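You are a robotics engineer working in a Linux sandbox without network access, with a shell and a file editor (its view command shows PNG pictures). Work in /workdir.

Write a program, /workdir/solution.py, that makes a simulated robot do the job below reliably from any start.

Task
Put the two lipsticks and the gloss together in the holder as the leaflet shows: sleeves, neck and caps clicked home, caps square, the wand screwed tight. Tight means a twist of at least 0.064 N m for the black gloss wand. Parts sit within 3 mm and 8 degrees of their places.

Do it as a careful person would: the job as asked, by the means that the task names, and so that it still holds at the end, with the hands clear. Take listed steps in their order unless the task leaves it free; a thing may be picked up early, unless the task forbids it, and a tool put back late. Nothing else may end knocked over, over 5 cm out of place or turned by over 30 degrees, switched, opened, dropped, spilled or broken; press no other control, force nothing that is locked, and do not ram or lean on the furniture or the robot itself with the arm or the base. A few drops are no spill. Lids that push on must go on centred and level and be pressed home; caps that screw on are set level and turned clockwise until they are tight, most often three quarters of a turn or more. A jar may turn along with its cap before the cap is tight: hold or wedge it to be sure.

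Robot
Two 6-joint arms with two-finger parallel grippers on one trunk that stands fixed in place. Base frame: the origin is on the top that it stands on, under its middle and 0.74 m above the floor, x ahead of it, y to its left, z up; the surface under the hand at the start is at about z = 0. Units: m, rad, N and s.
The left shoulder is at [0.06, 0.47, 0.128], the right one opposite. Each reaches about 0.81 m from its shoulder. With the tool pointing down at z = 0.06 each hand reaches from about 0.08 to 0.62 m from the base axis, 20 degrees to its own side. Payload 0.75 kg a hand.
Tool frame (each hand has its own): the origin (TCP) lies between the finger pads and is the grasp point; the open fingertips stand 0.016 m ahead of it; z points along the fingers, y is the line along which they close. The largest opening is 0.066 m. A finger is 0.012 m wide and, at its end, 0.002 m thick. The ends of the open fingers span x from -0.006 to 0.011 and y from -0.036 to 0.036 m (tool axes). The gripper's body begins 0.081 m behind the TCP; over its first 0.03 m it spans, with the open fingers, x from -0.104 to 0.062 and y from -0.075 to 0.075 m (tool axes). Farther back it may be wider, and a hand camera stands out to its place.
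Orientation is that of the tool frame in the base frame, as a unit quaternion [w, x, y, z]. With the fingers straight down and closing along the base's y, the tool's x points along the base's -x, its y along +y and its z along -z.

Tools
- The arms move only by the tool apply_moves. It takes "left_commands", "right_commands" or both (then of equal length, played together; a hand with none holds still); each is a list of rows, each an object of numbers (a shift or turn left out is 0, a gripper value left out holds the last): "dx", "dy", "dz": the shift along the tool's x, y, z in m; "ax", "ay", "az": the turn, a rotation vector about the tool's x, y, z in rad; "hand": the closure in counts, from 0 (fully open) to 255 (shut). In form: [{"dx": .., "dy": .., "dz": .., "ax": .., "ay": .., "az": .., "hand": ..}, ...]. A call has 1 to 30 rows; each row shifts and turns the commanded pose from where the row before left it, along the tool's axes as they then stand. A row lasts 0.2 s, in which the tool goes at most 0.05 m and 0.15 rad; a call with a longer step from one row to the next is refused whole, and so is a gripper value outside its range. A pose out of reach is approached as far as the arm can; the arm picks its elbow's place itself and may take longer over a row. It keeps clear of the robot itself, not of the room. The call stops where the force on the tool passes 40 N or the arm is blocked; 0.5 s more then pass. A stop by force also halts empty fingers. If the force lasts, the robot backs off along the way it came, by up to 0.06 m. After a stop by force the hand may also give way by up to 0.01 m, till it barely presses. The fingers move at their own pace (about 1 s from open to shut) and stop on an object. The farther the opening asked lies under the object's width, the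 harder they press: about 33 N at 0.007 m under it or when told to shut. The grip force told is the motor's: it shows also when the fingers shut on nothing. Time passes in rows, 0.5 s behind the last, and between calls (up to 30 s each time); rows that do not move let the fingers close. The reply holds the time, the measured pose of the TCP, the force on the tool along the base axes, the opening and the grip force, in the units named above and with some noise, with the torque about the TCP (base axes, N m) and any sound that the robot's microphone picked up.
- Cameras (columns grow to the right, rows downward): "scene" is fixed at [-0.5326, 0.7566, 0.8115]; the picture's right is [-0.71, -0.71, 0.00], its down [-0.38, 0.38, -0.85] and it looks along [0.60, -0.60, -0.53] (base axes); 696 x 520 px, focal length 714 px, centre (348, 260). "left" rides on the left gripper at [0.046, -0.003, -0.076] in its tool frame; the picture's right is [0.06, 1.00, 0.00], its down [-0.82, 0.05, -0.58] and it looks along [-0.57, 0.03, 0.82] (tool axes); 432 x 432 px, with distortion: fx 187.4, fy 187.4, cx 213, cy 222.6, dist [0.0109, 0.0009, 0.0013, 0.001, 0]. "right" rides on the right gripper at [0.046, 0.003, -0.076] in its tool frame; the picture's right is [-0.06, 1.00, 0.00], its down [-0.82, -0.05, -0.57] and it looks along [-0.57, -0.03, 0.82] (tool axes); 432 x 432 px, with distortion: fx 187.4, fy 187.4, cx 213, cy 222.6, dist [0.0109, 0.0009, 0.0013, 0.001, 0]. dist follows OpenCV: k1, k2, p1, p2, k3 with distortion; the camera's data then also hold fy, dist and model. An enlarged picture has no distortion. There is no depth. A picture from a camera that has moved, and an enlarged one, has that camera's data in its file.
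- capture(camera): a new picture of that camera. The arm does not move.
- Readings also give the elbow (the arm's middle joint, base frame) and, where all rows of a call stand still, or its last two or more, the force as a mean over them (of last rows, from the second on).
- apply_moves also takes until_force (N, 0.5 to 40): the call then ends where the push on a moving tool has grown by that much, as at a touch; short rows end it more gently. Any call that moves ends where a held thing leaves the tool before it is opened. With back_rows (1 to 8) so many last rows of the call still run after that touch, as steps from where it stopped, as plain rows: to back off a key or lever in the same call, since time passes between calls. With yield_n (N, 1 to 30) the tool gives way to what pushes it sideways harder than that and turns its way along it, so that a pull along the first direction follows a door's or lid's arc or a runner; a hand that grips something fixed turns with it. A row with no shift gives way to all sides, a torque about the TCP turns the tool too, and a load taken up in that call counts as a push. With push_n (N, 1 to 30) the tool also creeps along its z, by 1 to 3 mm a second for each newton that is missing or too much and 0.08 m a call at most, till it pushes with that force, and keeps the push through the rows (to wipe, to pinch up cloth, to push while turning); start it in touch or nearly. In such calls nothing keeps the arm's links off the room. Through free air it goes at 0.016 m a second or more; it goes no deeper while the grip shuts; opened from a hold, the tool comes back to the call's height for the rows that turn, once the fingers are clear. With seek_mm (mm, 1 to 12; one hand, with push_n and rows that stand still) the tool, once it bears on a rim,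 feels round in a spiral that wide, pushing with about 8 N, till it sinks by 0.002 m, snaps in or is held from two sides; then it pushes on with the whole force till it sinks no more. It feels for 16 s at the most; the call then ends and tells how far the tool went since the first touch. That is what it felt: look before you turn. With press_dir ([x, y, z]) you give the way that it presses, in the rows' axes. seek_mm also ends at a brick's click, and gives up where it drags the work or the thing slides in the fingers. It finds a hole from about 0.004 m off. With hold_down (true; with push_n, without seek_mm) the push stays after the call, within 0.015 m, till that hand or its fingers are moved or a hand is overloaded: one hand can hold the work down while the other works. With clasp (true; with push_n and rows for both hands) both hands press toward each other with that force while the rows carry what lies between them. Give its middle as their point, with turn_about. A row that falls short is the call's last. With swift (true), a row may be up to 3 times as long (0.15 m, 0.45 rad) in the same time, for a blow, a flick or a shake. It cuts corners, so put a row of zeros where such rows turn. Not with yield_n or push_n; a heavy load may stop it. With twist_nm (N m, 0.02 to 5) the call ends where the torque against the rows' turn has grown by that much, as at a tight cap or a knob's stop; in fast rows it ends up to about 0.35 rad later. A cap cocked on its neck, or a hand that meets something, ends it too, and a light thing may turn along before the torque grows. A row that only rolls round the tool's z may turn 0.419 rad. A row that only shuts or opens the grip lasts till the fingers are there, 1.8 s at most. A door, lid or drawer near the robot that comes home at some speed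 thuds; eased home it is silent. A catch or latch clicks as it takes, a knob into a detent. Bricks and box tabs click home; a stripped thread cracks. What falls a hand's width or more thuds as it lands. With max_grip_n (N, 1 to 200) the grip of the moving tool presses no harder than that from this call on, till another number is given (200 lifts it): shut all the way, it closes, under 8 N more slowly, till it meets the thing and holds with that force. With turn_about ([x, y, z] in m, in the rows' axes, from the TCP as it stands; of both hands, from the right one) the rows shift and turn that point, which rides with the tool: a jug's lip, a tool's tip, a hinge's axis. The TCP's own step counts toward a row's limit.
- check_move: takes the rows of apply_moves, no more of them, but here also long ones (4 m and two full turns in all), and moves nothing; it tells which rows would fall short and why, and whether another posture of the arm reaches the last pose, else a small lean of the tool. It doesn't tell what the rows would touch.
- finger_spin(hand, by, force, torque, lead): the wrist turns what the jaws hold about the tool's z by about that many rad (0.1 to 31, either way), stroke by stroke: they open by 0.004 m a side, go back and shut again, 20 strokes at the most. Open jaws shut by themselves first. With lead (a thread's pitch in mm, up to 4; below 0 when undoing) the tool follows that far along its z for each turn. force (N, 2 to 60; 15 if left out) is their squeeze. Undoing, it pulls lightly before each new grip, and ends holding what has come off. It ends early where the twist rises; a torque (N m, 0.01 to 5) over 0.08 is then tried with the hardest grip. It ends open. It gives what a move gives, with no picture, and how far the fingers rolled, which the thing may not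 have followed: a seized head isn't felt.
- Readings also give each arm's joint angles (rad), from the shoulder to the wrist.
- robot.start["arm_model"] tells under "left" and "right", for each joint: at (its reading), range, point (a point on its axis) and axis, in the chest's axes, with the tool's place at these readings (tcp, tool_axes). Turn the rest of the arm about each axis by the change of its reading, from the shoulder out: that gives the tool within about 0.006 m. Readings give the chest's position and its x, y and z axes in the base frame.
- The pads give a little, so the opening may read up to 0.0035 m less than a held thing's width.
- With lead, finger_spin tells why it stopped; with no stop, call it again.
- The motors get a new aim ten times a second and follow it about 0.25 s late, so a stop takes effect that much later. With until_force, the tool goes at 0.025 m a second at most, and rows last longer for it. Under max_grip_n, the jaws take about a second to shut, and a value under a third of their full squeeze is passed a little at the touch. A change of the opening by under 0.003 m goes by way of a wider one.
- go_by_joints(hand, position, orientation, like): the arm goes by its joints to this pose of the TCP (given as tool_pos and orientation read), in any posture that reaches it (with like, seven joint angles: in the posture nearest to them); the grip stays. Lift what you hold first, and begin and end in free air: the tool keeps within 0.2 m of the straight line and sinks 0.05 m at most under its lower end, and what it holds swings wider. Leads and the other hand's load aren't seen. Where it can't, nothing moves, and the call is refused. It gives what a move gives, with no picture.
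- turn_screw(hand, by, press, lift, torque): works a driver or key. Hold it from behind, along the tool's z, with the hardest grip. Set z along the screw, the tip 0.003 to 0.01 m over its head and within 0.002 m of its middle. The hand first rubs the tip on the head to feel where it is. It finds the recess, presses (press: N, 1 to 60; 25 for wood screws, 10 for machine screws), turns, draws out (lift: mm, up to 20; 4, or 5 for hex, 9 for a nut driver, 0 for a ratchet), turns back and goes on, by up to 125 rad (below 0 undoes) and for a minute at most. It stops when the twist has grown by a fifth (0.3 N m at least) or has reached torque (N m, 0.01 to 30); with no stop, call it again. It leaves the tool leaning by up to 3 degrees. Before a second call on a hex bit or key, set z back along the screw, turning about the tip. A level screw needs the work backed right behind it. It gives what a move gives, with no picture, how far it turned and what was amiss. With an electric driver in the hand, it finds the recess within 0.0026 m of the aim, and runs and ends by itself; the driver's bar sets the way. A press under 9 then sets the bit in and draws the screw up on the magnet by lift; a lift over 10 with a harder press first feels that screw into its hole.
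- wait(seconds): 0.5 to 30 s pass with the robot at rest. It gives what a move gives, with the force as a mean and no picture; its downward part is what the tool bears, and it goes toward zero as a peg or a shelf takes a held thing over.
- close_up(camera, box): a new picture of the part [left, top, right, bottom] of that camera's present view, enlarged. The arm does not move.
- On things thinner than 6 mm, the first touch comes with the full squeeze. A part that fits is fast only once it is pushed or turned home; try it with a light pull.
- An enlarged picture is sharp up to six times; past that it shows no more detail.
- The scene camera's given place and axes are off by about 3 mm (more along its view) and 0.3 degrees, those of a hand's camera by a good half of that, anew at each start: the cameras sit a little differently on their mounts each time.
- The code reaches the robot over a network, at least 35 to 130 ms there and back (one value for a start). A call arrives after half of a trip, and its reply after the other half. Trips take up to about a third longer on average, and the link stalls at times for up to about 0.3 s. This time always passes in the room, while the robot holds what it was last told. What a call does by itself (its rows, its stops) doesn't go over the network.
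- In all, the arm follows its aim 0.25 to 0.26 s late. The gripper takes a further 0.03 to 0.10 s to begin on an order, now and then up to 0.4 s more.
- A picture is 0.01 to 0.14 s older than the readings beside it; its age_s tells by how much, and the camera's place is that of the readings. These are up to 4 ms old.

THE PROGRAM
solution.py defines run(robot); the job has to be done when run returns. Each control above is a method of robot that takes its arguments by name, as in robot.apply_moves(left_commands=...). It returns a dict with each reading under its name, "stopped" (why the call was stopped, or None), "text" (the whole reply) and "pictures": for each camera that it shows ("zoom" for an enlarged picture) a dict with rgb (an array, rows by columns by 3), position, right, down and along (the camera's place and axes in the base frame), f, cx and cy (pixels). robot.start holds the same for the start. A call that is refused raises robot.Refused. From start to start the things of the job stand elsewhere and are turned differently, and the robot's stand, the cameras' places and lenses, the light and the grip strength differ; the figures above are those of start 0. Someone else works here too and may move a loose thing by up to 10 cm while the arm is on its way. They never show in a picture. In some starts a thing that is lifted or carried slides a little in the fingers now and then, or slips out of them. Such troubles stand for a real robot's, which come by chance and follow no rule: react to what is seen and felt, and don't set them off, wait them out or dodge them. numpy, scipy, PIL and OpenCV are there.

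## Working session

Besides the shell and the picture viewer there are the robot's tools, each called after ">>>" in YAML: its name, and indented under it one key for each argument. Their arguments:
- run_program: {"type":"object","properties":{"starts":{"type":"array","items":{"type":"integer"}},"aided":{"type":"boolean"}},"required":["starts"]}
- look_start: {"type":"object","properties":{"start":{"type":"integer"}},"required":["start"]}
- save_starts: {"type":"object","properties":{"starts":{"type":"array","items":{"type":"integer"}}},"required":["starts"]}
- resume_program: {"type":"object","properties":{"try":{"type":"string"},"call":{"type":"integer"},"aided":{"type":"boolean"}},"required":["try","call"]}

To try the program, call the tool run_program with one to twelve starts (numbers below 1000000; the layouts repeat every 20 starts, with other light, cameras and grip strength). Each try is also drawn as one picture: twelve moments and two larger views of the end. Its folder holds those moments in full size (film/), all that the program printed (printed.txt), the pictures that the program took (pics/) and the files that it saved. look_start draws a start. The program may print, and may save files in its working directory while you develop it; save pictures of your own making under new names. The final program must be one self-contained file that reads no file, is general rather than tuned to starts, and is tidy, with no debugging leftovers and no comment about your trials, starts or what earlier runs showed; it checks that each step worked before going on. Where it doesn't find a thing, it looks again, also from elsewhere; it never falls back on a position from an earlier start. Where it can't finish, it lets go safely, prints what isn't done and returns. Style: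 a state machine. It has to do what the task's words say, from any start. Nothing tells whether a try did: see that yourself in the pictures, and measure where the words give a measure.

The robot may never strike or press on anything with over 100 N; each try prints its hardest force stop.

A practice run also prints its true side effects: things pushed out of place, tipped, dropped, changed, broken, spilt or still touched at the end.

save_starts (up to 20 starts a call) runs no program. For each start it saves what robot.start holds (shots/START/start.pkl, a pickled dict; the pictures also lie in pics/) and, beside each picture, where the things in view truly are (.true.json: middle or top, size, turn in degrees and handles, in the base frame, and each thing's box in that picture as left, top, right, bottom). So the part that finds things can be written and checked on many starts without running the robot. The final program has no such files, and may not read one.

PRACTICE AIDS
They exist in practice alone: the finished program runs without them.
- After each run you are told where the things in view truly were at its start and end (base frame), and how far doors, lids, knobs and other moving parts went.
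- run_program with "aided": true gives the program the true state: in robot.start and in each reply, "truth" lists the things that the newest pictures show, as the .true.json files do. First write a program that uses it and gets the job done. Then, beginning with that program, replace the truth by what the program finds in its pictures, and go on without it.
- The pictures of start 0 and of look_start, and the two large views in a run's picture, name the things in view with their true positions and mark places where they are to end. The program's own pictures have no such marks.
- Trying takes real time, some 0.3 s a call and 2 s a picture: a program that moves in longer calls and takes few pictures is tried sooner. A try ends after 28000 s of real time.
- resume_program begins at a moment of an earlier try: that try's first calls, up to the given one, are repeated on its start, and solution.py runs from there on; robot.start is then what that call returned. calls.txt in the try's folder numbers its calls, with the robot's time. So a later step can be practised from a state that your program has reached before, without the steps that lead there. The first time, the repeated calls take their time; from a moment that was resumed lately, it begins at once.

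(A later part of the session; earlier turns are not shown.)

```bash
cd /workdir/runs/002_start0; ls -R . | head -70; cat calls.txt | cut -c1-300; cut -c1-400 printed.txt | head -70
```

```text
.:
calls.txt
film
film.png
pics
printed.txt
solution.py

./film:
00_0s.png
01_0s.png
02_0s.png
03_0s.png
04_0s.png
05_0s.png
06_5s.png
07_5s.png
08_5s.png
09_5s.png
10_5s.png
11_5s.png

./pics:
000_left.json
000_left.png
000_right.json
000_right.png
000_scene.json
000_scene.png
001_zoom.json
001_zoom.png
002_zoom.json
002_zoom.png
003_zoom.json
003_zoom.png
004_zoom.json
004_zoom.png
005_left.json
005_left.png
007_zoom.json
007_zoom.png
011_left.json
011_left.png
1 0.1 s close_up
2 0.2 s close_up
3 0.2 s close_up
4 0.3 s close_up
5 0.3 s capture
6 1.7 s apply_moves
7 1.8 s close_up
8 1.8 s check_move
9 3.4 s wait
10 4.8 s go_by_joints
11 4.8 s capture
dict_keys(['stopped', 'text', 'time_s', 'left_tool_pos', 'left_orientation', 'left_ft_force', 'left_ft_torque', 'left_width', 'left_grip_force', 'left_joint angles', 'left_elbow', 'right_tool_pos', 'right_orientation', 'right_ft_force', 'right_ft_torque', 'right_width', 'right_grip_force', 'right_joint angles', 'right_elbow', 'chest position', 'chest axes', 'truth', 'pictures', 'arm_model'])
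['Refused', 'start']
3.33 times; it has an f, cx and cy of its own
dict_keys(['stopped', 'text', '3.33 times; it has an f, cx and cy of its own', 'truth', 'pictures'])
{'position': array([ 0.2873, -0.1162,  0.3011]), 'right': array([ 0.0592,  0.9982, -0.0095]), 'down': array([ 0.821 , -0.0432,  0.5692]), 'along': array([ 0.5678, -0.0415, -0.8222]), 'f': 624.1, 'cx': 143.1, 'cy': 75.8, 'age_s': 0.029} (432, 432, 3)
taken
time_s: 1.7
left_tool_pos: [0.3243, 0.3049, 0.2242]
left_orientation: [-0.01, 0.001, 1.0, 0.005]
left_ft_force: [9.7, -5.8, 4.8]
left_ft_torque: [0.06, 0.26, 0.02]
left_width: 0.0659
left_grip_force: 0.0
left_joint angles: [0.557, -0.143, 0.0, 1.745, 0.002, 1.562, 0.555]
left_elbow: [0.074, 0.4613, 0.4346]
right_tool_pos: [0.3346, -0.2774, 0.222]
right_orientation: [-0.01, 0.0, 1.0, -0.007]
right_ft_force: [9.5, 6.1, 5.0]
right_ft_torque: [-0.21, 0.23, -0.05]
right_width: 0.0659
right_grip_force: 0.1
right_joint angles: [0.611, -0.063, 0.0, 1.665, 0.002, 1.566, 0.609]
right_elbow: [0.0927, -0.4463, 0.4297]
left joints allow a turn about the tool's z of: [3.491, -2.443]
right joints allow a turn about the tool's z of: [2.443, -3.665]
chest position: [0.0001, -0.0001, 0.1281]
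chest axes: [[1.0, 0.0, 0.0], [0.0, 1.0, 0.0], [0.0, 0.0, 1.0]]
dict_keys(['stopped', 'text', 'time_s', 'left_tool_pos', 'left_orientation', 'left_ft_force', 'left_ft_torque', 'left_width', 'left_grip_force', 'left_joint angles', 'left_elbow', 'right_tool_pos', 'right_orientation', 'right_ft_force', 'right_ft_torque', 'right_width', 'right_grip_force', 'right_joint angles', 'right_elbow', "left joints allow a turn about the tool's z of", "right joints allow a 
{'position': array([-0.5326,  0.7566,  0.8115]), 'right': array([-0.7052, -0.709 ,  0.    ]), 'down': array([-0.3778,  0.3758, -0.8462]), 'along': array([ 0.5999, -0.5967, -0.5329]), 'f': 1768.9, 'cx': 665.0, 'cy': 396.2, 'age_s': 0.076} (520, 696, 3)
{'stopped': None, 'text': 'every row is in reach', 'every row is in reach': '', 'truth': [{'name': 'garnet lipstick case', 'centre': [0.395, 0.019, 0.02], 'size': [0.022, 0.022, 0.024], 'yaw': -33.0, 'tilt': 0, 'foot_top_z': [0.008, 0.032]}, {'name': 'garnet lipstick bullet', 'centre': [0.441, -0.069, 0.006], 'size': [0.012, 0.012, 0.036], 'yaw': 90.0, 'tilt': 90, 'foot_top_z': [-0.003, 0.014]}, {
time_s: 3.4
left_tool_pos: [0.324, 0.3065, 0.2239]
left_orientation: [-0.011, 0.0, 1.0, 0.005]
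left_ft_force: [8.3, -5.5, 1.9]
left_mean force: [7.63, -5.7, 2.9]
left_ft_torque: [0.06, 0.16, 0.05]
left_width: 0.0659
left_grip_force: 0.1
left_joint angles: [0.553, -0.145, 0.0, 1.749, 0.002, 1.562, 0.552]
left_elbow: [0.075, 0.4638, 0.437]
right_tool_pos: [0.3345, -0.2785, 0.2212]
right_orientation: [-0.011, 0.0, 1.0, -0.007]
right_ft_force: [8.3, 7.3, 5.2]
right_mean force: [9.57, 7.64, 4.76]
right_ft_torque: [-0.21, 0.23, -0.01]
right_width: 0.0659
right_grip_force: 0.1
right_joint angles: [0.607, -0.065, 0.0, 1.669, 0.002, 1.564, 0.607]
right_elbow: [0.0927, -0.4463, 0.4297]
chest position: [0.0001, -0.0001, 0.1281]
chest axes: [[1.0, 0.0, 0.0], [0.0, 1.0, 0.0], [0.0, 0.0, 1.0]]
time_s: 4.8
left_tool_pos: [0.3482, 0.1045, 0.1933]
left_orientation: [0.25, -0.001, 0.968, 0.01]
left_ft_force: [-5.9, 11.8, -3.1]
left_ft_torque: [0.2, 0.15, 0.12]
left_width: 0.0659
left_grip_force: 0.1
left_joint angles: [1.091, 0.204, 0.0, 1.506, -0.48, 1.241, 1.208]
left_elbow: [0.1149, 0.3641, 0.4089]
right_tool_pos: [0.3344, -0.2787, 0.2212]
right_orientation: [-0.011, 0.001, 1.0, -0.007]
right_ft_force: [9.2, 6.1, 3.4]
right_ft_torque: [-0.18, 0.22, 0.02]
right_width: 0.0659
right_grip_force: 0.0
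right_joint angles: [0.607, -0.066, 0.0, 1.67, 0.002, 1.564, 0.607]
right_elbow: [0.0927, -0.4463, 0.4297]
chest position: [0.0001, -0.0001, 0.1281]
chest axes: [[1.0, 0.0, 0.0], [0.0, 1.0, 0.0], [0.0, 0.0, 1.0]]
```

```bash
cd /workdir/runs/002_start0/pics; python3 -c "
from PIL import Image
im=Image.new('RGB',(432*3,432*2))
for i,n in enumerate(['001_zoom','002_zoom','003_zoom','004_zoom','011_left']):
    im.paste(Image.open(n+'.png').rotate(180),((i%3)*432,(i//3)*432))
im.save('/tmp/a.png')
"
```

```text
(no output)
```

View /tmp/a.png

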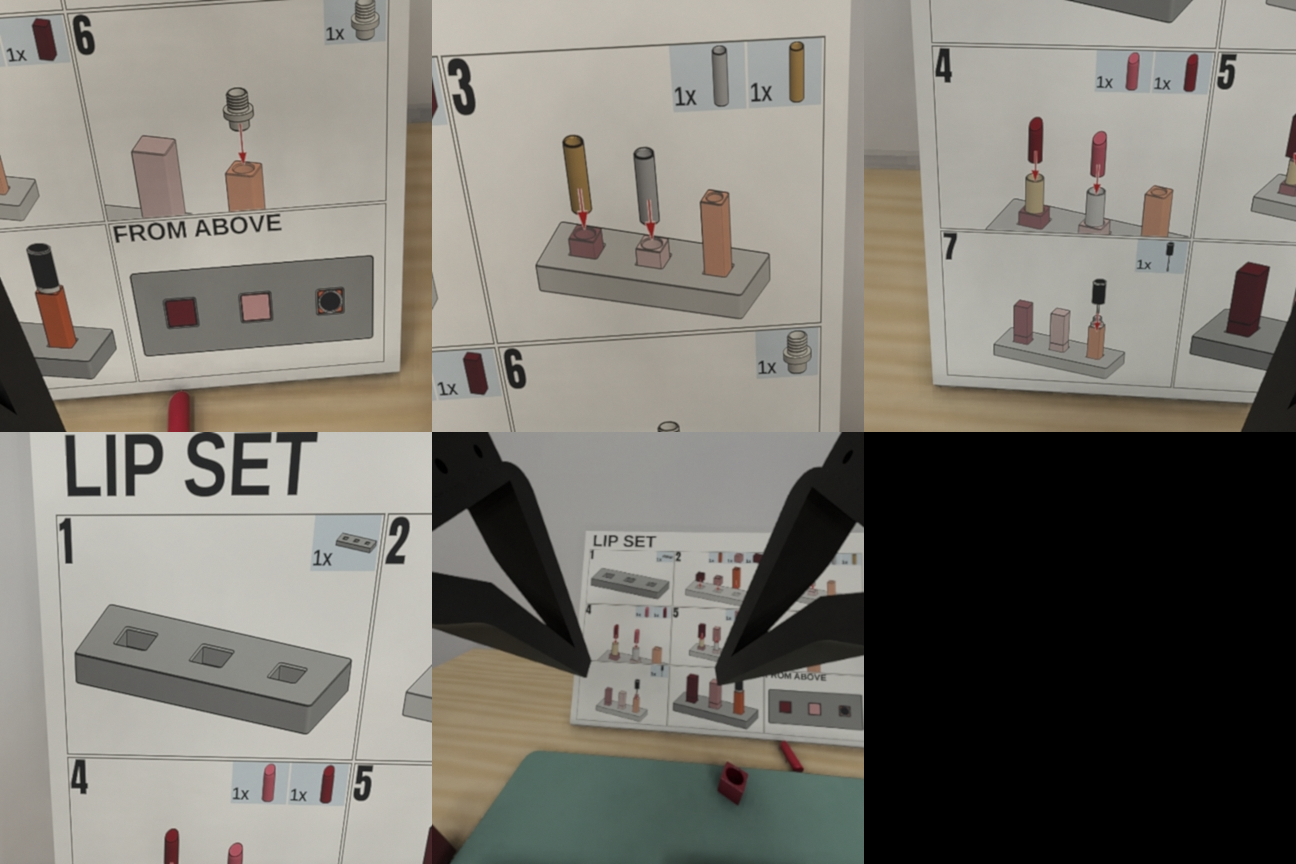

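View /workdir/runs/002_start0/film.png

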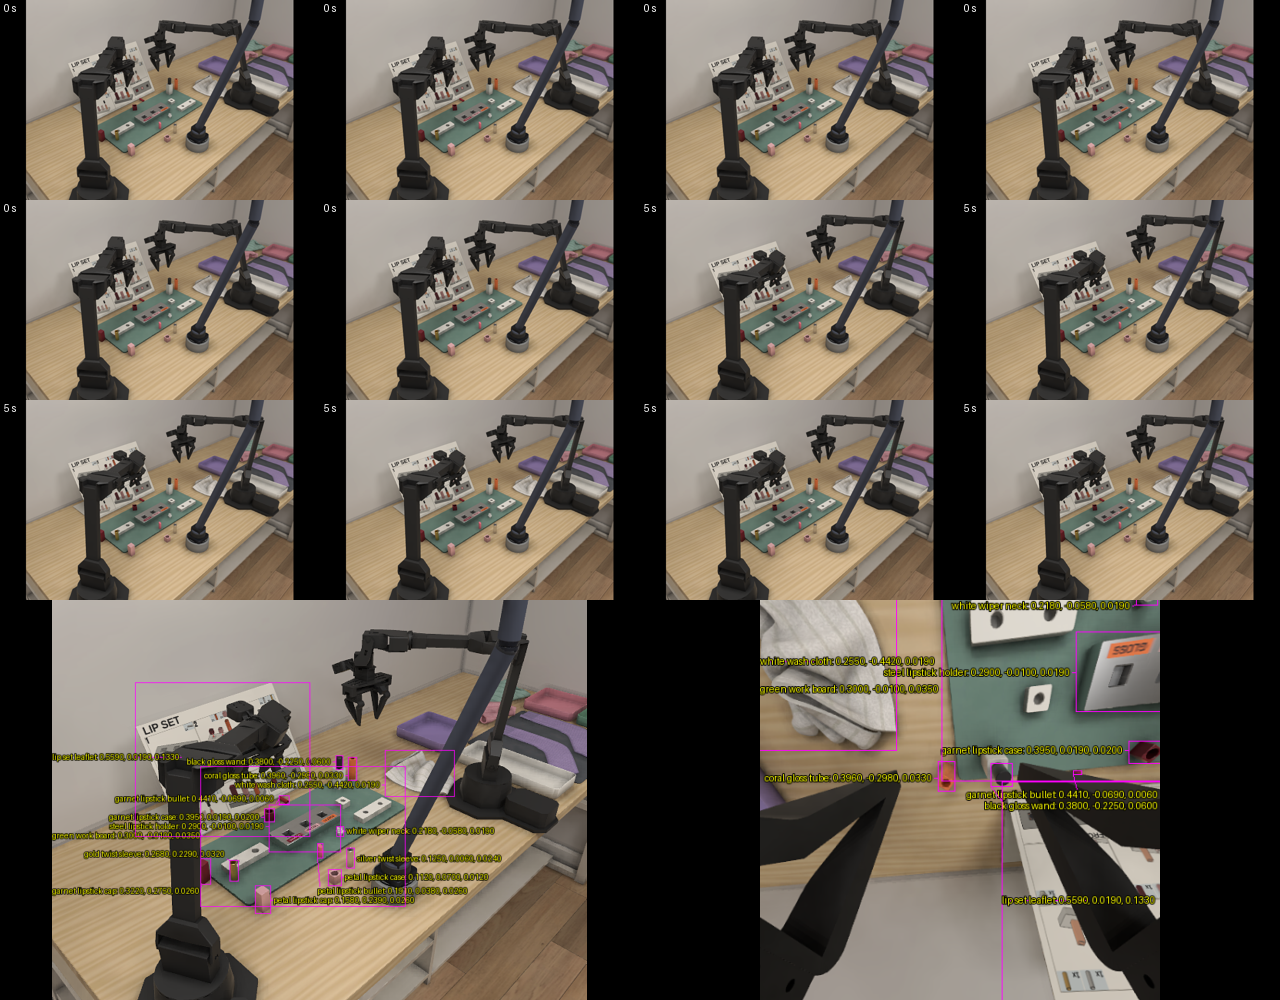

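```bash
python3 -m pip list 2>/dev/null | head -50; which gcc g++ cc clang; python3 --version; lscpu | egrep "Model name|Flags" | cut -c1-900; df -h /workdir /tmp | cat; cd /workdir; python3 -c "
import pickle,numpy as np
for s in range(20):
    d=pickle.load(open(f'shots/{s}/start.pkl','rb'))
    p=d['pictures']
    print(s,d['left_tool_pos'],d['right_tool_pos'],d['chest position'],p['scene']['position'],p['scene']['f'],p['scene']['rgb'].shape,p['left']['f'],p['left']['cx'],p['left']['cy'],p['left']['rgb'].shape,p['left'].get('dist'),p['right']['f'])
"
```

```text
Python 3.13.15
Filesystem      Size  Used Avail Use% Mounted on
/dev/vda        252G  1.4G   80G   2% /
/dev/vda        252G  1.4G   80G   2% /
0 [0.3217, 0.1484, 0.2257] [0.333, -0.1199, 0.2254] [0.0001, -0.0001, 0.1281] [-0.5326  0.7566  0.8115] 714.3 (520, 696, 3) 187.4 213.0 222.6 (432, 432, 3) [0.0109 0.0009 0.0013 0.001  0.    ] 187.4
1 [0.2896, 0.0175, 0.2249] [0.2719, -0.2267, 0.325] [-0.0001, -0.0002, 0.1281] [-0.0991  0.0239  0.9371] 677.7 (520, 696, 3) 187.4 213.0 222.6 (432, 432, 3) [0.0109 0.0009 0.0013 0.001  0.    ] 187.4
2 [0.3035, 0.1825, 0.27] [0.3427, -0.0901, 0.2252] [0.0, -0.0002, 0.128] [-0.1034 -0.3011  1.2861] 714.3 (520, 696, 3) 187.4 213.0 222.6 (432, 432, 3) [0.0109 0.0009 0.0013 0.001  0.    ] 187.4
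3 [0.3234, 0.1445, 0.2255] [0.3249, -0.1405, 0.2259] [-0.0001, 0.0001, 0.1281] [-0.6082  0.9938  1.1487] 714.3 (520, 696, 3) 187.4 213.0 222.6 (432, 432, 3) [0.0109 0.0009 0.0013 0.001  0.    ] 187.4
4 [0.3433, 0.0887, 0.2248] [0.3192, -0.1528, 0.2254] [-0.0, 0.0001, 0.1279] [-0.3902  0.9108  1.4016] 714.3 (520, 696, 3) 187.4 213.0 222.6 (432, 432, 3) [0.0109 0.0009 0.0013 0.001  0.    ] 187.4
5 [0.4165, 0.3014, 0.2265] [0.2894, -0.0188, 0.2238] [0.0, -0.0, 0.1279] [ 0.0486 -0.5209  0.7855] 685.9 (520, 696, 3) 187.4 213.0 222.6 (432, 432, 3) [0.0109 0.0009 0.0013 0.001  0.    ] 187.4
6 [0.3579, 0.2174, 0.227] [0.3314, -0.1258, 0.2254] [-0.0, 0.0002, 0.1281] [-0.1436  0.5244  0.8346] 695.4 (520, 696, 3) 187.4 213.0 222.6 (432, 432, 3) [0.0109 0.0009 0.0013 0.001  0.    ] 187.4
7 [0.2943, 0.1978, 0.266] [0.2798, -0.077, 0.271] [0.0001, 0.0, 0.1277] [-0.1747  0.5324  0.8136] 714.3 (520, 696, 3) 187.4 213.0 222.6 (432, 432, 3) [0.0109 0.0009 0.0013 0.001  0.    ] 187.4
8 [0.4043, 0.2921, 0.2261] [0.3431, -0.0881, 0.2244] [0.0001, 0.0001, 0.1279] [-0.034  -0.7894  1.031 ] 714.3 (520, 696, 3) 187.4 213.0 222.6 (432, 432, 3) [0.0109 0.0009 0.0013 0.001  0.    ] 187.4
9 [0.3434, 0.0886, 0.2528] [0.3043, -0.182, 0.2828] [-0.0001, -0.0, 0.1282] [-0.1015  0.4668  0.7993] 714.3 (520, 696, 3) 187.4 213.0 222.6 (432, 432, 3) [0.0109 0.0009 0.0013 0.001  0.    ] 187.4
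10 [0.3196, 0.1524, 0.2784] [0.3334, -0.119, 0.2251] [0.0, 0.0001, 0.1281] [-0.2639  0.5686  0.6274] 714.3 (520, 696, 3) 187.4 213.0 222.6 (432, 432, 3) [0.0109 0.0009 0.0013 0.001  0.    ] 187.4
11 [0.3411, 0.096, 0.2252] [0.3227, -0.1467, 0.2542] [-0.0001, 0.0001, 0.1281] [-0.0717  0.0834  1.4091] 714.3 (520, 696, 3) 187.4 213.0 222.6 (432, 432, 3) [0.0109 0.0009 0.0013 0.001  0.    ] 187.4
12 [0.3429, 0.0893, 0.2249] [0.3635, -0.2072, 0.226] [-0.0001, -0.0001, 0.1279] [-0.3397 -0.8181  1.3867] 714.3 (520, 696, 3) 187.4 213.0 222.6 (432, 432, 3) [0.0109 0.0009 0.0013 0.001  0.    ] 187.4
13 [0.314, 0.1645, 0.2252] [0.3249, -0.1415, 0.2256] [-0.0, -0.0, 0.128] [-0.0618 -0.3378  1.2812] 714.3 (520, 696, 3) 187.4 213.0 222.6 (432, 432, 3) [0.0109 0.0009 0.0013 0.001  0.    ] 187.4
14 [0.3374, 0.1094, 0.2251] [0.3224, -0.1467, 0.2256] [0.0, 0.0002, 0.128] [0.1133 0.4178 0.8732] 679.1 (520, 696, 3) 187.4 213.0 222.6 (432, 432, 3) [0.0109 0.0009 0.0013 0.001  0.    ] 187.4
15 [0.3296, 0.1303, 0.2255] [0.3164, -0.1597, 0.2559] [0.0, -0.0001, 0.128] [-0.1598  0.6035  0.7427] 714.3 (520, 696, 3) 187.4 213.0 222.6 (432, 432, 3) [0.0109 0.0009 0.0013 0.001  0.    ] 187.4
16 [0.2891, 0.0255, 0.2239] [0.315, -0.2753, 0.2999] [-0.0001, 0.0, 0.1279] [-0.0013 -0.8166  0.6161] 673.9 (520, 696, 3) 187.4 213.0 222.6 (432, 432, 3) [0.0109 0.0009 0.0013 0.001  0.    ] 187.4
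17 [0.3897, 0.3234, 0.2568] [0.3427, -0.0906, 0.2489] [-0.0001, 0.0001, 0.1279] [-0.0608  0.5312  0.8205] 631.1 (520, 696, 3) 187.4 213.0 222.6 (432, 432, 3) [0.0109 0.0009 0.0013 0.001  0.    ] 187.4
18 [0.3343, 0.1168, 0.2256] [0.2779, -0.0827, 0.2714] [-0.0, 0.0001, 0.1278] [-0.3149  1.065   1.2752] 714.3 (520, 696, 3) 187.4 213.0 222.6 (432, 432, 3) [0.0109 0.0009 0.0013 0.001  0.    ] 187.4
19 [0.2851, 0.0575, 0.2755] [0.3266, -0.2622, 0.2658] [0.0001, 0.0002, 0.1279] [0.1161 0.1414 1.0035] 650.4 (520, 696, 3) 187.4 213.0 222.6 (432, 432, 3) [0.0109 0.0009 0.0013 0.001  0.    ] 187.4which: no gcc in (/usr/local/sbin:/usr/local/bin:/usr/sbin:/usr/bin:/sbin:/bin)
which: no g++ in (/usr/local/sbin:/usr/local/bin:/usr/sbin:/usr/bin:/sbin:/bin)
which: no cc in (/usr/local/sbin:/usr/local/bin:/usr/sbin:/usr/bin:/sbin:/bin)
which: no clang in (/usr/local/sbin:/usr/local/bin:/usr/sbin:/usr/bin:/sbin:/bin)
bash: lscpu: command not found
```

```bash
cd /workdir; python3 -c "
import pickle,numpy as np
from scipy.spatial.transform import Rotation as Rot
np.set_printoptions(precision=4,suppress=True,linewidth=200)
for s in range(20):
    d=pickle.load(open(f'shots/{s}/start.pkl','rb'))
    for h in ['left','right']:
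        p=d['pictures'][h]; q=d[h+'_orientation']; R=Rot.from_quat([q[1],q[2],q[3],q[0]]).as_matrix()
        print(s,h,R.T@(p['position']-d[h+'_tool_pos']),R.T@p['right'],R.T@p['along'], d['arm_model'][h]['point'][1])
"
```

```text
0 left [ 0.0469 -0.0033 -0.0767] [ 0.0604  0.9981 -0.0008] [-0.5744  0.0354  0.8178] [0.06, 0.47, 0.0]
0 right [ 0.0463  0.0028 -0.0754] [-0.0592  0.9982 -0.001 ] [-0.5744 -0.0333  0.818 ] [0.06, -0.47, 0.0]
1 left [ 0.0461 -0.0029 -0.0769] [ 0.0609  0.9981 -0.0015] [-0.5724  0.0361  0.8192] [0.06, 0.47, 0.0]
1 right [ 0.0465  0.0026 -0.0756] [-0.0578  0.9983  0.0011] [-0.571  -0.0339  0.8203] [0.06, -0.47, 0.0]
2 left [ 0.0471 -0.003  -0.0769] [0.0592 0.9983 0.0008] [-0.5749  0.0333  0.8176] [0.06, 0.47, 0.0]
2 right [ 0.0458  0.0031 -0.0755] [-0.0602  0.9982 -0.0007] [-0.5733 -0.0339  0.8186] [0.06, -0.47, 0.0]
3 left [ 0.0471 -0.0034 -0.077 ] [ 0.0591  0.9982 -0.001 ] [-0.5744  0.0349  0.8178] [0.06, 0.47, 0.0]
3 right [ 0.046   0.0028 -0.0754] [-0.0605  0.9981 -0.0005] [-0.5744 -0.0344  0.8179] [0.06, -0.47, 0.0]
4 left [ 0.0462 -0.0033 -0.0769] [ 0.0591  0.9983 -0.0001] [-0.5742  0.0341  0.8181] [0.06, 0.47, 0.0]
4 right [ 0.0466  0.0032 -0.0759] [-0.0601  0.9982  0.0011] [-0.5732 -0.0355  0.8186] [0.06, -0.47, 0.0]
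5 left [ 0.0465 -0.0019 -0.0767] [0.0591 0.9982 0.0007] [-0.5708  0.0332  0.8205] [0.06, 0.47, 0.0]
5 right [ 0.0464  0.0027 -0.0753] [-0.06    0.9982  0.0012] [-0.5725 -0.0353  0.8191] [0.06, -0.47, 0.0]
6 left [ 0.0467 -0.0025 -0.0764] [ 0.061   0.9981 -0.0003] [-0.573   0.0353  0.8188] [0.06, 0.47, 0.0]
6 right [ 0.0462  0.0025 -0.0758] [-0.059   0.9982 -0.0021] [-0.5739 -0.0321  0.8182] [0.06, -0.47, 0.0]
7 left [ 0.0463 -0.0032 -0.0772] [0.0571 0.9983 0.    ] [-0.5757  0.0329  0.8169] [0.06, 0.47, 0.0]
7 right [ 0.0469  0.003  -0.0753] [-0.0615  0.9981  0.0006] [-0.5751 -0.0359  0.8173] [0.06, -0.47, 0.0]
8 left [ 0.0471 -0.0026 -0.077 ] [0.0601 0.9981 0.0013] [-0.5752  0.0336  0.8174] [0.06, 0.47, 0.0]
8 right [ 0.0459  0.0025 -0.0755] [-0.0596  0.9983  0.0016] [-0.5749 -0.0357  0.8175] [0.06, -0.47, 0.0]
9 left [ 0.0466 -0.002  -0.077 ] [ 0.059   0.9983 -0.0008] [-0.574   0.0346  0.8181] [0.06, 0.47, 0.0]
9 right [ 0.0463  0.0024 -0.0753] [-0.0598  0.9982  0.0009] [-0.572  -0.0349  0.8194] [0.06, -0.47, 0.0]
10 left [ 0.047  -0.0028 -0.0769] [0.0601 0.9982 0.0008] [-0.5736  0.0339  0.8184] [0.06, 0.47, 0.0]
10 right [ 0.0462  0.003  -0.0755] [-0.0605  0.9982  0.0013] [-0.5747 -0.0358  0.8176] [0.06, -0.47, 0.0]
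11 left [ 0.0459 -0.0032 -0.0773] [0.0603 0.9981 0.0007] [-0.5733  0.0341  0.8187] [0.06, 0.47, 0.0]
11 right [ 0.0467  0.003  -0.0752] [-0.0599  0.9981  0.0007] [-0.5737 -0.035   0.8182] [0.06, -0.47, 0.0]
12 left [ 0.0464 -0.0022 -0.077 ] [0.0595 0.9983 0.0011] [-0.5728  0.0332  0.8191] [0.06, 0.47, 0.0]
12 right [ 0.0466  0.0023 -0.0752] [-0.0597  0.9982  0.0005] [-0.5731 -0.0348  0.8188] [0.06, -0.47, 0.0]
13 left [ 0.0458 -0.0032 -0.0772] [ 0.0616  0.9982 -0.002 ] [-0.5731  0.0369  0.8186] [0.06, 0.47, 0.0]
13 right [ 0.0469  0.003  -0.0752] [-0.0581  0.9983 -0.0018] [-0.5751 -0.032   0.8175] [0.06, -0.47, 0.0]
14 left [ 0.0461 -0.0033 -0.0771] [ 0.0585  0.9983 -0.0016] [-0.5741  0.0349  0.818 ] [0.06, 0.47, 0.0]
14 right [ 0.0463  0.0029 -0.0756] [-0.0621  0.998  -0.0007] [-0.5724 -0.035   0.8192] [0.06, -0.47, 0.0]
15 left [ 0.0474 -0.0031 -0.0771] [ 0.0587  0.9984 -0.0004] [-0.5757  0.0342  0.8169] [0.06, 0.47, 0.0]
15 right [ 0.0461  0.003  -0.0755] [-0.0612  0.9981  0.0007] [-0.5754 -0.0359  0.817 ] [0.06, -0.47, 0.0]
16 left [ 0.0469 -0.0026 -0.0768] [0.0594 0.9983 0.001 ] [-0.5724  0.0331  0.8193] [0.06, 0.47, 0.0]
16 right [ 0.0462  0.0024 -0.0754] [-0.0611  0.9981 -0.0002] [-0.5725 -0.035   0.8192] [0.06, -0.47, 0.0]
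17 left [ 0.0472 -0.0028 -0.0768] [ 0.0586  0.9982 -0.0002] [-0.5729  0.0338  0.819 ] [0.06, 0.47, 0.0]
17 right [ 0.0463  0.003  -0.0754] [-0.0614  0.9981 -0.0031] [-0.5746 -0.0329  0.8178] [0.06, -0.47, 0.0]
18 left [ 0.0465 -0.0029 -0.077 ] [ 0.0605  0.9981 -0.001 ] [-0.572   0.0355  0.8196] [0.06, 0.47, 0.0]
18 right [ 0.0463  0.0029 -0.0755] [-0.0597  0.9983  0.0009] [-0.5752 -0.0353  0.8173] [0.06, -0.47, 0.0]
19 left [ 0.0467 -0.002  -0.0773] [0.0576 0.9983 0.0016] [-0.5707  0.0316  0.8205] [0.06, 0.47, 0.0]
19 right [ 0.0464  0.0023 -0.0753] [-0.0611  0.9981  0.0004] [-0.571  -0.0353  0.8202] [0.06, -0.47, 0.0]
```

```bash
cd /workdir/dev && cat > base0.py <<'EOF'
import numpy as np, cv2, pickle
from scipy.spatial.transform import Rotation as Rot
np.set_printoptions(precision=4,suppress=True,linewidth=200)
def q2R(q): return Rot.from_quat([q[1],q[2],q[3],q[0]]).as_matrix()
def R2q(R):
    x,y,z,w=Rot.from_matrix(R).as_quat(); return [w,x,y,z]
def rot(v): return Rot.from_rotvec(v).as_matrix()
def logR(R): return Rot.from_matrix(R).as_rotvec()
DOWN=np.diag([-1,1,-1.])
def tool(yaw=0,pitch=0):
    return rot([0,0,np.radians(yaw)])@rot([0,np.radians(pitch),0])@DOWN
class Bot:
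    def __init__(s,robot):
        s.r=robot; s.last=robot.start; s.log=[]
        s.cmd={h:(np.array(s.last[h+'_tool_pos']),q2R(s.last[h+'_orientation'])) for h in ('left','right')}
        s.truth={t['name']:t for t in robot.start.get('truth',[])}
    def pose(s,h): return np.array(s.last[h+'_tool_pos']),q2R(s.last[h+'_orientation'])
    def rows(s,h,p,R,step=0.04,astep=0.14):
        p0,R0=s.cmd[h]; p=np.array(p,float); w=logR(R0.T@R)
        n=int(max(1,np.ceil(np.linalg.norm(p-p0)/step),np.ceil(np.linalg.norm(w)/astep)))
        out=[]
        for i in range(n):
            d=(R0@rot(w*i/n)).T@(p-p0)/n
            out.append(dict(dx=d[0],dy=d[1],dz=d[2],ax=w[0]/n,ay=w[1]/n,az=w[2]/n))
        s.cmd[h]=(p,R)
        return [{k:float(v) for k,v in o.items()} for o in out]
    def send(s,h,rows,**kw):
        for i in range(0,len(rows),30):
            s.last=s.r.apply_moves(**{h+'_commands':rows[i:i+30]},**kw)
            if s.last['stopped']: print('STOP',s.last['stopped']); break
        return s.last
    def move(s,h,p,R,still=2,step=0.04,**kw):
        return s.send(h,s.rows(h,p,R,step)+[{'dx':0.}]*still,**kw)
    def shot(s,cam,box=None,tag=''):
        if box is None: r=s.r.capture(camera=cam); pic=r['pictures'][cam]
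        else: r=s.r.close_up(camera=cam,box=[int(b) for b in box]); pic=r['pictures']['zoom']
        for t in r.get('truth',[]): s.truth[t['name']]=t
        s.log.append(dict(cam=cam,tag=tag,pic=pic,box=box,read={k:v for k,v in s.last.items() if k not in('pictures','text','truth')},cmd=dict(s.cmd),truth=dict(s.truth)))
        return pic
    def save(s): pickle.dump(s.log,open('log.pkl','wb'))
def project(pic,P):
    d=np.array(P)-pic['position']; z=d@pic['along']
    return np.array([pic['cx']+pic['f']*(d@pic['right'])/z,pic['cy']+pic['f']*(d@pic['down'])/z])
EOF
cat > ex1.py <<'EOF'
def run(robot):
    b=Bot(robot)
    T=dict(b.truth)
    b.shot('left',[0,0,432,432],'full')
    b.move('left',[0.25,0.33,0.22],tool()); b.move('right',[0.25,-0.33,0.22],tool())
    for n,t in T.items():
        if n.split()[-1] in('cloth','leaflet','board','holder'): continue
        c=np.array(t['centre']); h='left' if c[1]>0 else 'right'
        sg=1 if h=='left' else -1
        b.move(h,[c[0],c[1],0.2],tool())
        for yaw,pitch in((0,0),(-70*sg,-20)):
            R=tool(yaw,pitch)
            cam=np.array([0.046,0,-0.076]); al=np.array([-0.574,0,0.819])
            p=c-R@(cam+0.19*al)
            b.move(h,p,R); print(n,'cmd',p,'read',b.pose(h)[0],np.degrees(logR(b.pose(h)[1]@R.T)))
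            b.shot(h,[213-48,222-48,213+48,222+48],n)
        b.move(h,[c[0],c[1],0.2],tool())
        b.move(h,[0.25,0.33*sg,0.22],tool())
    b.save()
EOF
cat base0.py ex1.py > ../solution.py
```

```text
(no output)
```

>>> run_program:
  starts: [0,15]
  aided: true

```text
start 0: the program ran to its end; ended at 138 s after 80 calls; force stops 0; side effects: none; picture: runs/003_start0/film.png
truly, at the start (base frame, m): garnet lipstick case middle [0.395, 0.019, 0.02], turned -33.0 degrees; garnet lipstick bullet middle [0.441, -0.069, 0.006], turned 90.0 degrees; petal lipstick case middle [0.112, 0.07, 0.012], turned 87.0 degrees; petal lipstick bullet middle [0.191, 0.038, 0.026], turned -68.0 degrees; coral gloss tube middle [0.396, -0.298, 0.033], turned -126.0 degrees; gold twist sleeve middle [0.268, 0.229, 0.032], turned 100.0 degrees; garnet lipstick cap middle [0.322, 0.275, 0.026], turned 13.0 degrees; silver twist sleeve middle [0.125, 0.006, 0.024], turned 162.0 degrees; petal lipstick cap middle [0.158, 0.239, 0.026], turned 1.0 degrees; white wiper neck middle [0.218, -0.058, 0.019], turned -131.0 degrees; black gloss wand middle [0.38, -0.225, 0.06], turned 90.0 degrees; steel lipstick holder middle [0.29, -0.01, 0.019], turned -90.0 degrees; green work board middle [0.3, -0.01, 0.035], turned -90.0 degrees; lip set leaflet middle [0.559, 0.019, 0.133], turned -90.0 degrees; white wash cloth middle [0.255, -0.442, 0.019]
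truly, at the end (base frame, m): garnet lipstick case middle [0.395, 0.019, 0.02], turned -33.0 degrees; garnet lipstick bullet middle [0.441, -0.069, 0.006], turned 90.0 degrees; petal lipstick case middle [0.112, 0.07, 0.012], turned 87.0 degrees; petal lipstick bullet middle [0.191, 0.038, 0.026], turned -68.0 degrees; coral gloss tube middle [0.396, -0.298, 0.033], turned -126.0 degrees; gold twist sleeve middle [0.268, 0.229, 0.032], turned 100.0 degrees; garnet lipstick cap middle [0.322, 0.275, 0.026], turned 13.0 degrees; silver twist sleeve middle [0.125, 0.006, 0.024], turned 162.0 degrees; petal lipstick cap middle [0.158, 0.239, 0.026], turned 1.0 degrees; white wiper neck middle [0.218, -0.058, 0.019], turned -131.0 degrees; black gloss wand middle [0.38, -0.225, 0.06], turned 90.0 degrees; white wash cloth middle [0.255, -0.442, 0.019]; steel lipstick holder middle [0.29, -0.01, 0.019], turned -90.0 degrees; green work board middle [0.3, -0.01, 0.035], turned -90.0 degrees; white tray middle [0.075, -0.662, 0.018], turned -90.0 degrees
garnet lipstick case cmd [0.3319 0.019  0.0996] read [0.3218 0.0416 0.0856] [1.4896 0.8021 0.1146]
garnet lipstick case cmd [0.3654 0.1003 0.0732] read [0.3545 0.1191 0.0636] [ 0.9696  0.602  -0.2255]
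garnet lipstick bullet cmd [ 0.3779 -0.069   0.0856] read [ 0.3715 -0.0807  0.073 ] [-1.2604  1.0313 -0.2292]
garnet lipstick bullet cmd [ 0.4114 -0.1503  0.0592] read [ 0.4023 -0.1574  0.0531] [-0.3287  0.9367  0.0622]
petal lipstick case cmd [0.0489 0.07   0.0916] read [0.0425 0.0897 0.0974] [-0.9167 -0.9167  0.    ]
petal lipstick case cmd [0.0824 0.1513 0.0652] read [0.0738 0.1709 0.0618] [ 0.7257 -0.8562  0.2588]
petal lipstick bullet cmd [0.1279 0.038  0.1056] read [0.1214 0.0564 0.1121] [-0.6875 -0.5729  0.    ]
petal lipstick bullet cmd [0.1614 0.1193 0.0792] read [0.1517 0.138  0.0752] [ 0.8378 -0.5702 -0.106 ]
coral gloss tube cmd [ 0.3329 -0.298   0.1126] read [ 0.3283 -0.3065  0.1091] [-0.1146  0.8021 -0.1146]
coral gloss tube cmd [ 0.3664 -0.3793  0.0862] read [ 0.3602 -0.3864  0.0908] [ 0.8655 -0.8035  0.2081]
gold twist sleeve cmd [0.2049 0.229  0.1116] read [0.1954 0.249  0.1101] [ 0.3438  0.1146 -0.1146]
gold twist sleeve cmd [0.2384 0.3103 0.0852] read [0.2295 0.3282 0.0868] [-0.6506 -0.1032 -0.2444]
garnet lipstick cap cmd [0.2589 0.275  0.1056] read [0.2483 0.295  0.1036] [0.1146 0.2292 0.2292]
garnet lipstick cap cmd [0.2924 0.3563 0.0792] read [0.285  0.3747 0.0842] [-0.9329 -1.4205  0.1474]
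silver twist sleeve cmd [0.0619 0.006  0.1036] read [0.0537 0.0245 0.11  ] [-0.9167 -0.6875 -0.1146]
silver twist sleeve cmd [0.0954 0.0873 0.0772] read [0.0859 0.107  0.0725] [ 0.8125 -0.9659  0.0533]
petal lipstick cap cmd [0.0949 0.239  0.1056] read [0.0863 0.2561 0.111 ] [-1.2604 -0.8021 -0.1146]
petal lipstick cap cmd [0.1284 0.3203 0.0792] read [0.1206 0.3374 0.0803] [-0.2091 -0.6875 -0.2162]
white wiper neck cmd [ 0.1549 -0.058   0.0986] read [ 0.1484 -0.0669  0.1083] [ 0.6875 -0.6875  0.1146]
white wiper neck cmd [ 0.1884 -0.1393  0.0722] read [ 0.1808 -0.1478  0.0697] [-0.9557 -0.2394  0.249 ]
black gloss wand cmd [ 0.3169 -0.225   0.1396] read [ 0.3105 -0.2336  0.1366] [-0.4584  0.5729 -0.1146]
black gloss wand cmd [ 0.3504 -0.3063  0.1132] read [ 0.343  -0.3139  0.1133] [0.2509 0.4676 0.2482]

start 15: the program ran to its end; ended at 142 s after 80 calls; force stops 0; side effects: none; picture: runs/003_start15/film.png
truly, at the start (base frame, m): garnet lipstick case middle [0.447, -0.055, 0.011], turned 66.0 degrees; garnet lipstick bullet middle [0.358, -0.302, 0.006], turned 180.0 degrees; petal lipstick case middle [0.384, 0.293, 0.012], turned -156.0 degrees; petal lipstick bullet middle [0.403, -0.142, 0.026], turned 96.0 degrees; coral gloss tube middle [0.265, -0.344, 0.033], turned 113.0 degrees; gold twist sleeve middle [0.15, 0.079, 0.024], turned -138.0 degrees; garnet lipstick cap middle [0.196, 0.054, 0.034], turned -129.0 degrees; silver twist sleeve middle [0.445, 0.076, 0.024], turned -78.0 degrees; petal lipstick cap middle [0.136, 0.219, 0.026], turned -92.0 degrees; white wiper neck middle [0.421, -0.357, 0.008], turned 129.0 degrees; black gloss wand middle [0.38, -0.225, 0.06], turned 90.0 degrees; steel lipstick holder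 middle [0.29, -0.01, 0.019], turned -90.0 degrees; green work board middle [0.3, -0.01, 0.035], turned -90.0 degrees; lip set leaflet middle [0.565, -0.01, 0.133], turned -90.0 degrees; white wash cloth middle [0.255, -0.442, 0.019]
truly, at the end (base frame, m): garnet lipstick case middle [0.447, -0.055, 0.011], turned 66.0 degrees; garnet lipstick bullet middle [0.358, -0.302, 0.006], turned 180.0 degrees; petal lipstick case middle [0.384, 0.293, 0.012], turned -156.0 degrees; petal lipstick bullet middle [0.413, -0.142, 0.026], turned 98.0 degrees; coral gloss tube middle [0.279, -0.378, 0.015], turned 110.0 degrees; gold twist sleeve middle [0.15, 0.079, 0.024], turned -138.0 degrees; garnet lipstick cap middle [0.201, 0.048, 0.034], turned -128.0 degrees; silver twist sleeve middle [0.445, 0.076, 0.024], turned -78.0 degrees; petal lipstick cap middle [0.136, 0.219, 0.026], turned -92.0 degrees; white wiper neck middle [0.421, -0.357, 0.008], turned 129.0 degrees; black gloss wand middle [0.393, -0.227, 0.06], turned 92.0 degrees; white wash cloth middle [0.255, -0.441, 0.019]; steel lipstick holder middle [0.297, -0.013, 0.019], turned -88.0 degrees; green work board middle [0.307, -0.013, 0.035], turned -88.0 degrees; white tray middle [0.075, -0.662, 0.018], turned -90.0 degrees; lilac tray middle [0.39, -0.705, 0.018], turned -90.0 degrees
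garnet lipstick case cmd [ 0.3839 -0.055   0.0906] read [ 0.3693 -0.0774  0.0796] [-1.375   1.0312 -0.1146]
garnet lipstick case cmd [ 0.4174 -0.1363  0.0642] read [ 0.4004 -0.1572  0.0566] [-0.47    0.9766 -0.0351]
garnet lipstick bullet cmd [ 0.2949 -0.302   0.0856] read [ 0.2802 -0.3236  0.0868] [-0.1146  0.3438  0.    ]
garnet lipstick bullet cmd [ 0.3284 -0.3833  0.0592] read [ 0.3129 -0.4031  0.0631] [ 0.5821 -1.1164 -0.1181]
petal lipstick case cmd [0.3209 0.293  0.0916] read [0.3219 0.2919 0.0876] [0.3438 0.8021 0.    ]
petal lipstick case cmd [0.3544 0.3743 0.0652] read [0.3549 0.3719 0.0699] [-0.5285 -0.8777 -0.0135]
petal lipstick bullet cmd [ 0.3399 -0.142   0.1056] read [ 0.3235 -0.1644  0.099 ] [-0.8021  0.9167 -0.2292]
petal lipstick bullet cmd [ 0.3734 -0.2233  0.0792] read [ 0.3586 -0.2428  0.0862] [ 0.6858 -0.443  -0.229 ]
coral gloss tube cmd [ 0.2019 -0.344   0.1126] read [ 0.1838 -0.3642  0.1152] [0.3438 0.1146 0.    ]
coral gloss tube cmd [ 0.2354 -0.4253  0.0862] read [ 0.2186 -0.4454  0.0876] [ 0.5563 -0.7206  0.0412]
gold twist sleeve cmd [0.0869 0.079  0.1036] read [0.0901 0.0778 0.1097] [-0.8021 -0.5729 -0.1146]
gold twist sleeve cmd [0.1204 0.1603 0.0772] read [0.1216 0.1594 0.0747] [ 0.8604 -0.6995  0.0789]
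garnet lipstick cap cmd [0.1329 0.054  0.1136] read [0.1356 0.0527 0.1177] [-0.4584 -0.5729  0.    ]
garnet lipstick cap cmd [0.1664 0.1353 0.0872] read [0.1663 0.1346 0.0847] [ 1.0482 -0.3042 -0.2327]
silver twist sleeve cmd [0.3819 0.076  0.1036] read [0.3763 0.0829 0.092 ] [1.1458 1.0313 0.    ]
silver twist sleeve cmd [0.4154 0.1573 0.0772] read [0.4084 0.1651 0.0693] [ 0.6484  0.9651 -0.2097]
petal lipstick cap cmd [0.0729 0.219  0.1056] read [0.0681 0.226  0.1121] [-1.1459 -0.8021 -0.1146]
petal lipstick cap cmd [0.1064 0.3003 0.0792] read [0.1018 0.3064 0.0825] [ 0.0143 -0.658   0.2116]
white wiper neck cmd [ 0.3579 -0.357   0.0876] read [ 0.3409 -0.3783  0.0864] [0.3438 0.6875 0.    ]
white wiper neck cmd [ 0.3914 -0.4383  0.0612] read [ 0.3714 -0.4571  0.0636] [ 0.6168  0.0837 -0.308 ]
black gloss wand cmd [ 0.3169 -0.225   0.1396] read [ 0.3016 -0.2449  0.1369] [-0.3438  0.4584 -0.1146]
black gloss wand cmd [ 0.3504 -0.3063  0.1132] read [ 0.3337 -0.3269  0.1151] [ 0.5752  0.3057 -0.1118]
```

```bash
cd /workdir; cat > dev/sheet.py <<'EOF'
import sys,pickle,numpy as np,cv2
def sheet(ims,cols,size,labels=None,path='/tmp/a.png'):
    rows=(len(ims)+cols-1)//cols
    W,H=(size,size) if np.isscalar(size) else size
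    out=np.zeros((rows*H,cols*W,3),np.uint8)
    for i,im in enumerate(ims):
        t=cv2.resize(np.ascontiguousarray(im),(W,H),interpolation=cv2.INTER_AREA if im.shape[1]>W else cv2.INTER_CUBIC)
        if labels: cv2.putText(t,str(labels[i]),(2,12),0,0.42,(255,255,0),1)
        out[i//cols*H:(i//cols+1)*H,i%cols*W:(i%cols+1)*W]=t
    cv2.imwrite(path,out[...,::-1])
EOF
cd dev; python3 -c "
from sheet import *
for s in (0,15):
    L=pickle.load(open(f'../runs/003_start{s}/log.pkl','rb'))
    sheet([l['pic']['rgb'][::-1,::-1] for l in L],6,260,[l['tag'] for l in L],f'/tmp/a{s}.png')
print(L[0]['pic']['f'],L[0]['pic']['cx'],L[0]['pic']['cy'],L[1]['pic']['f'],L[1]['pic']['cx'],L[1]['pic']['cy'])
"
```

```text
190.3 213.7 223.2 843.6 216.1 218.8
```

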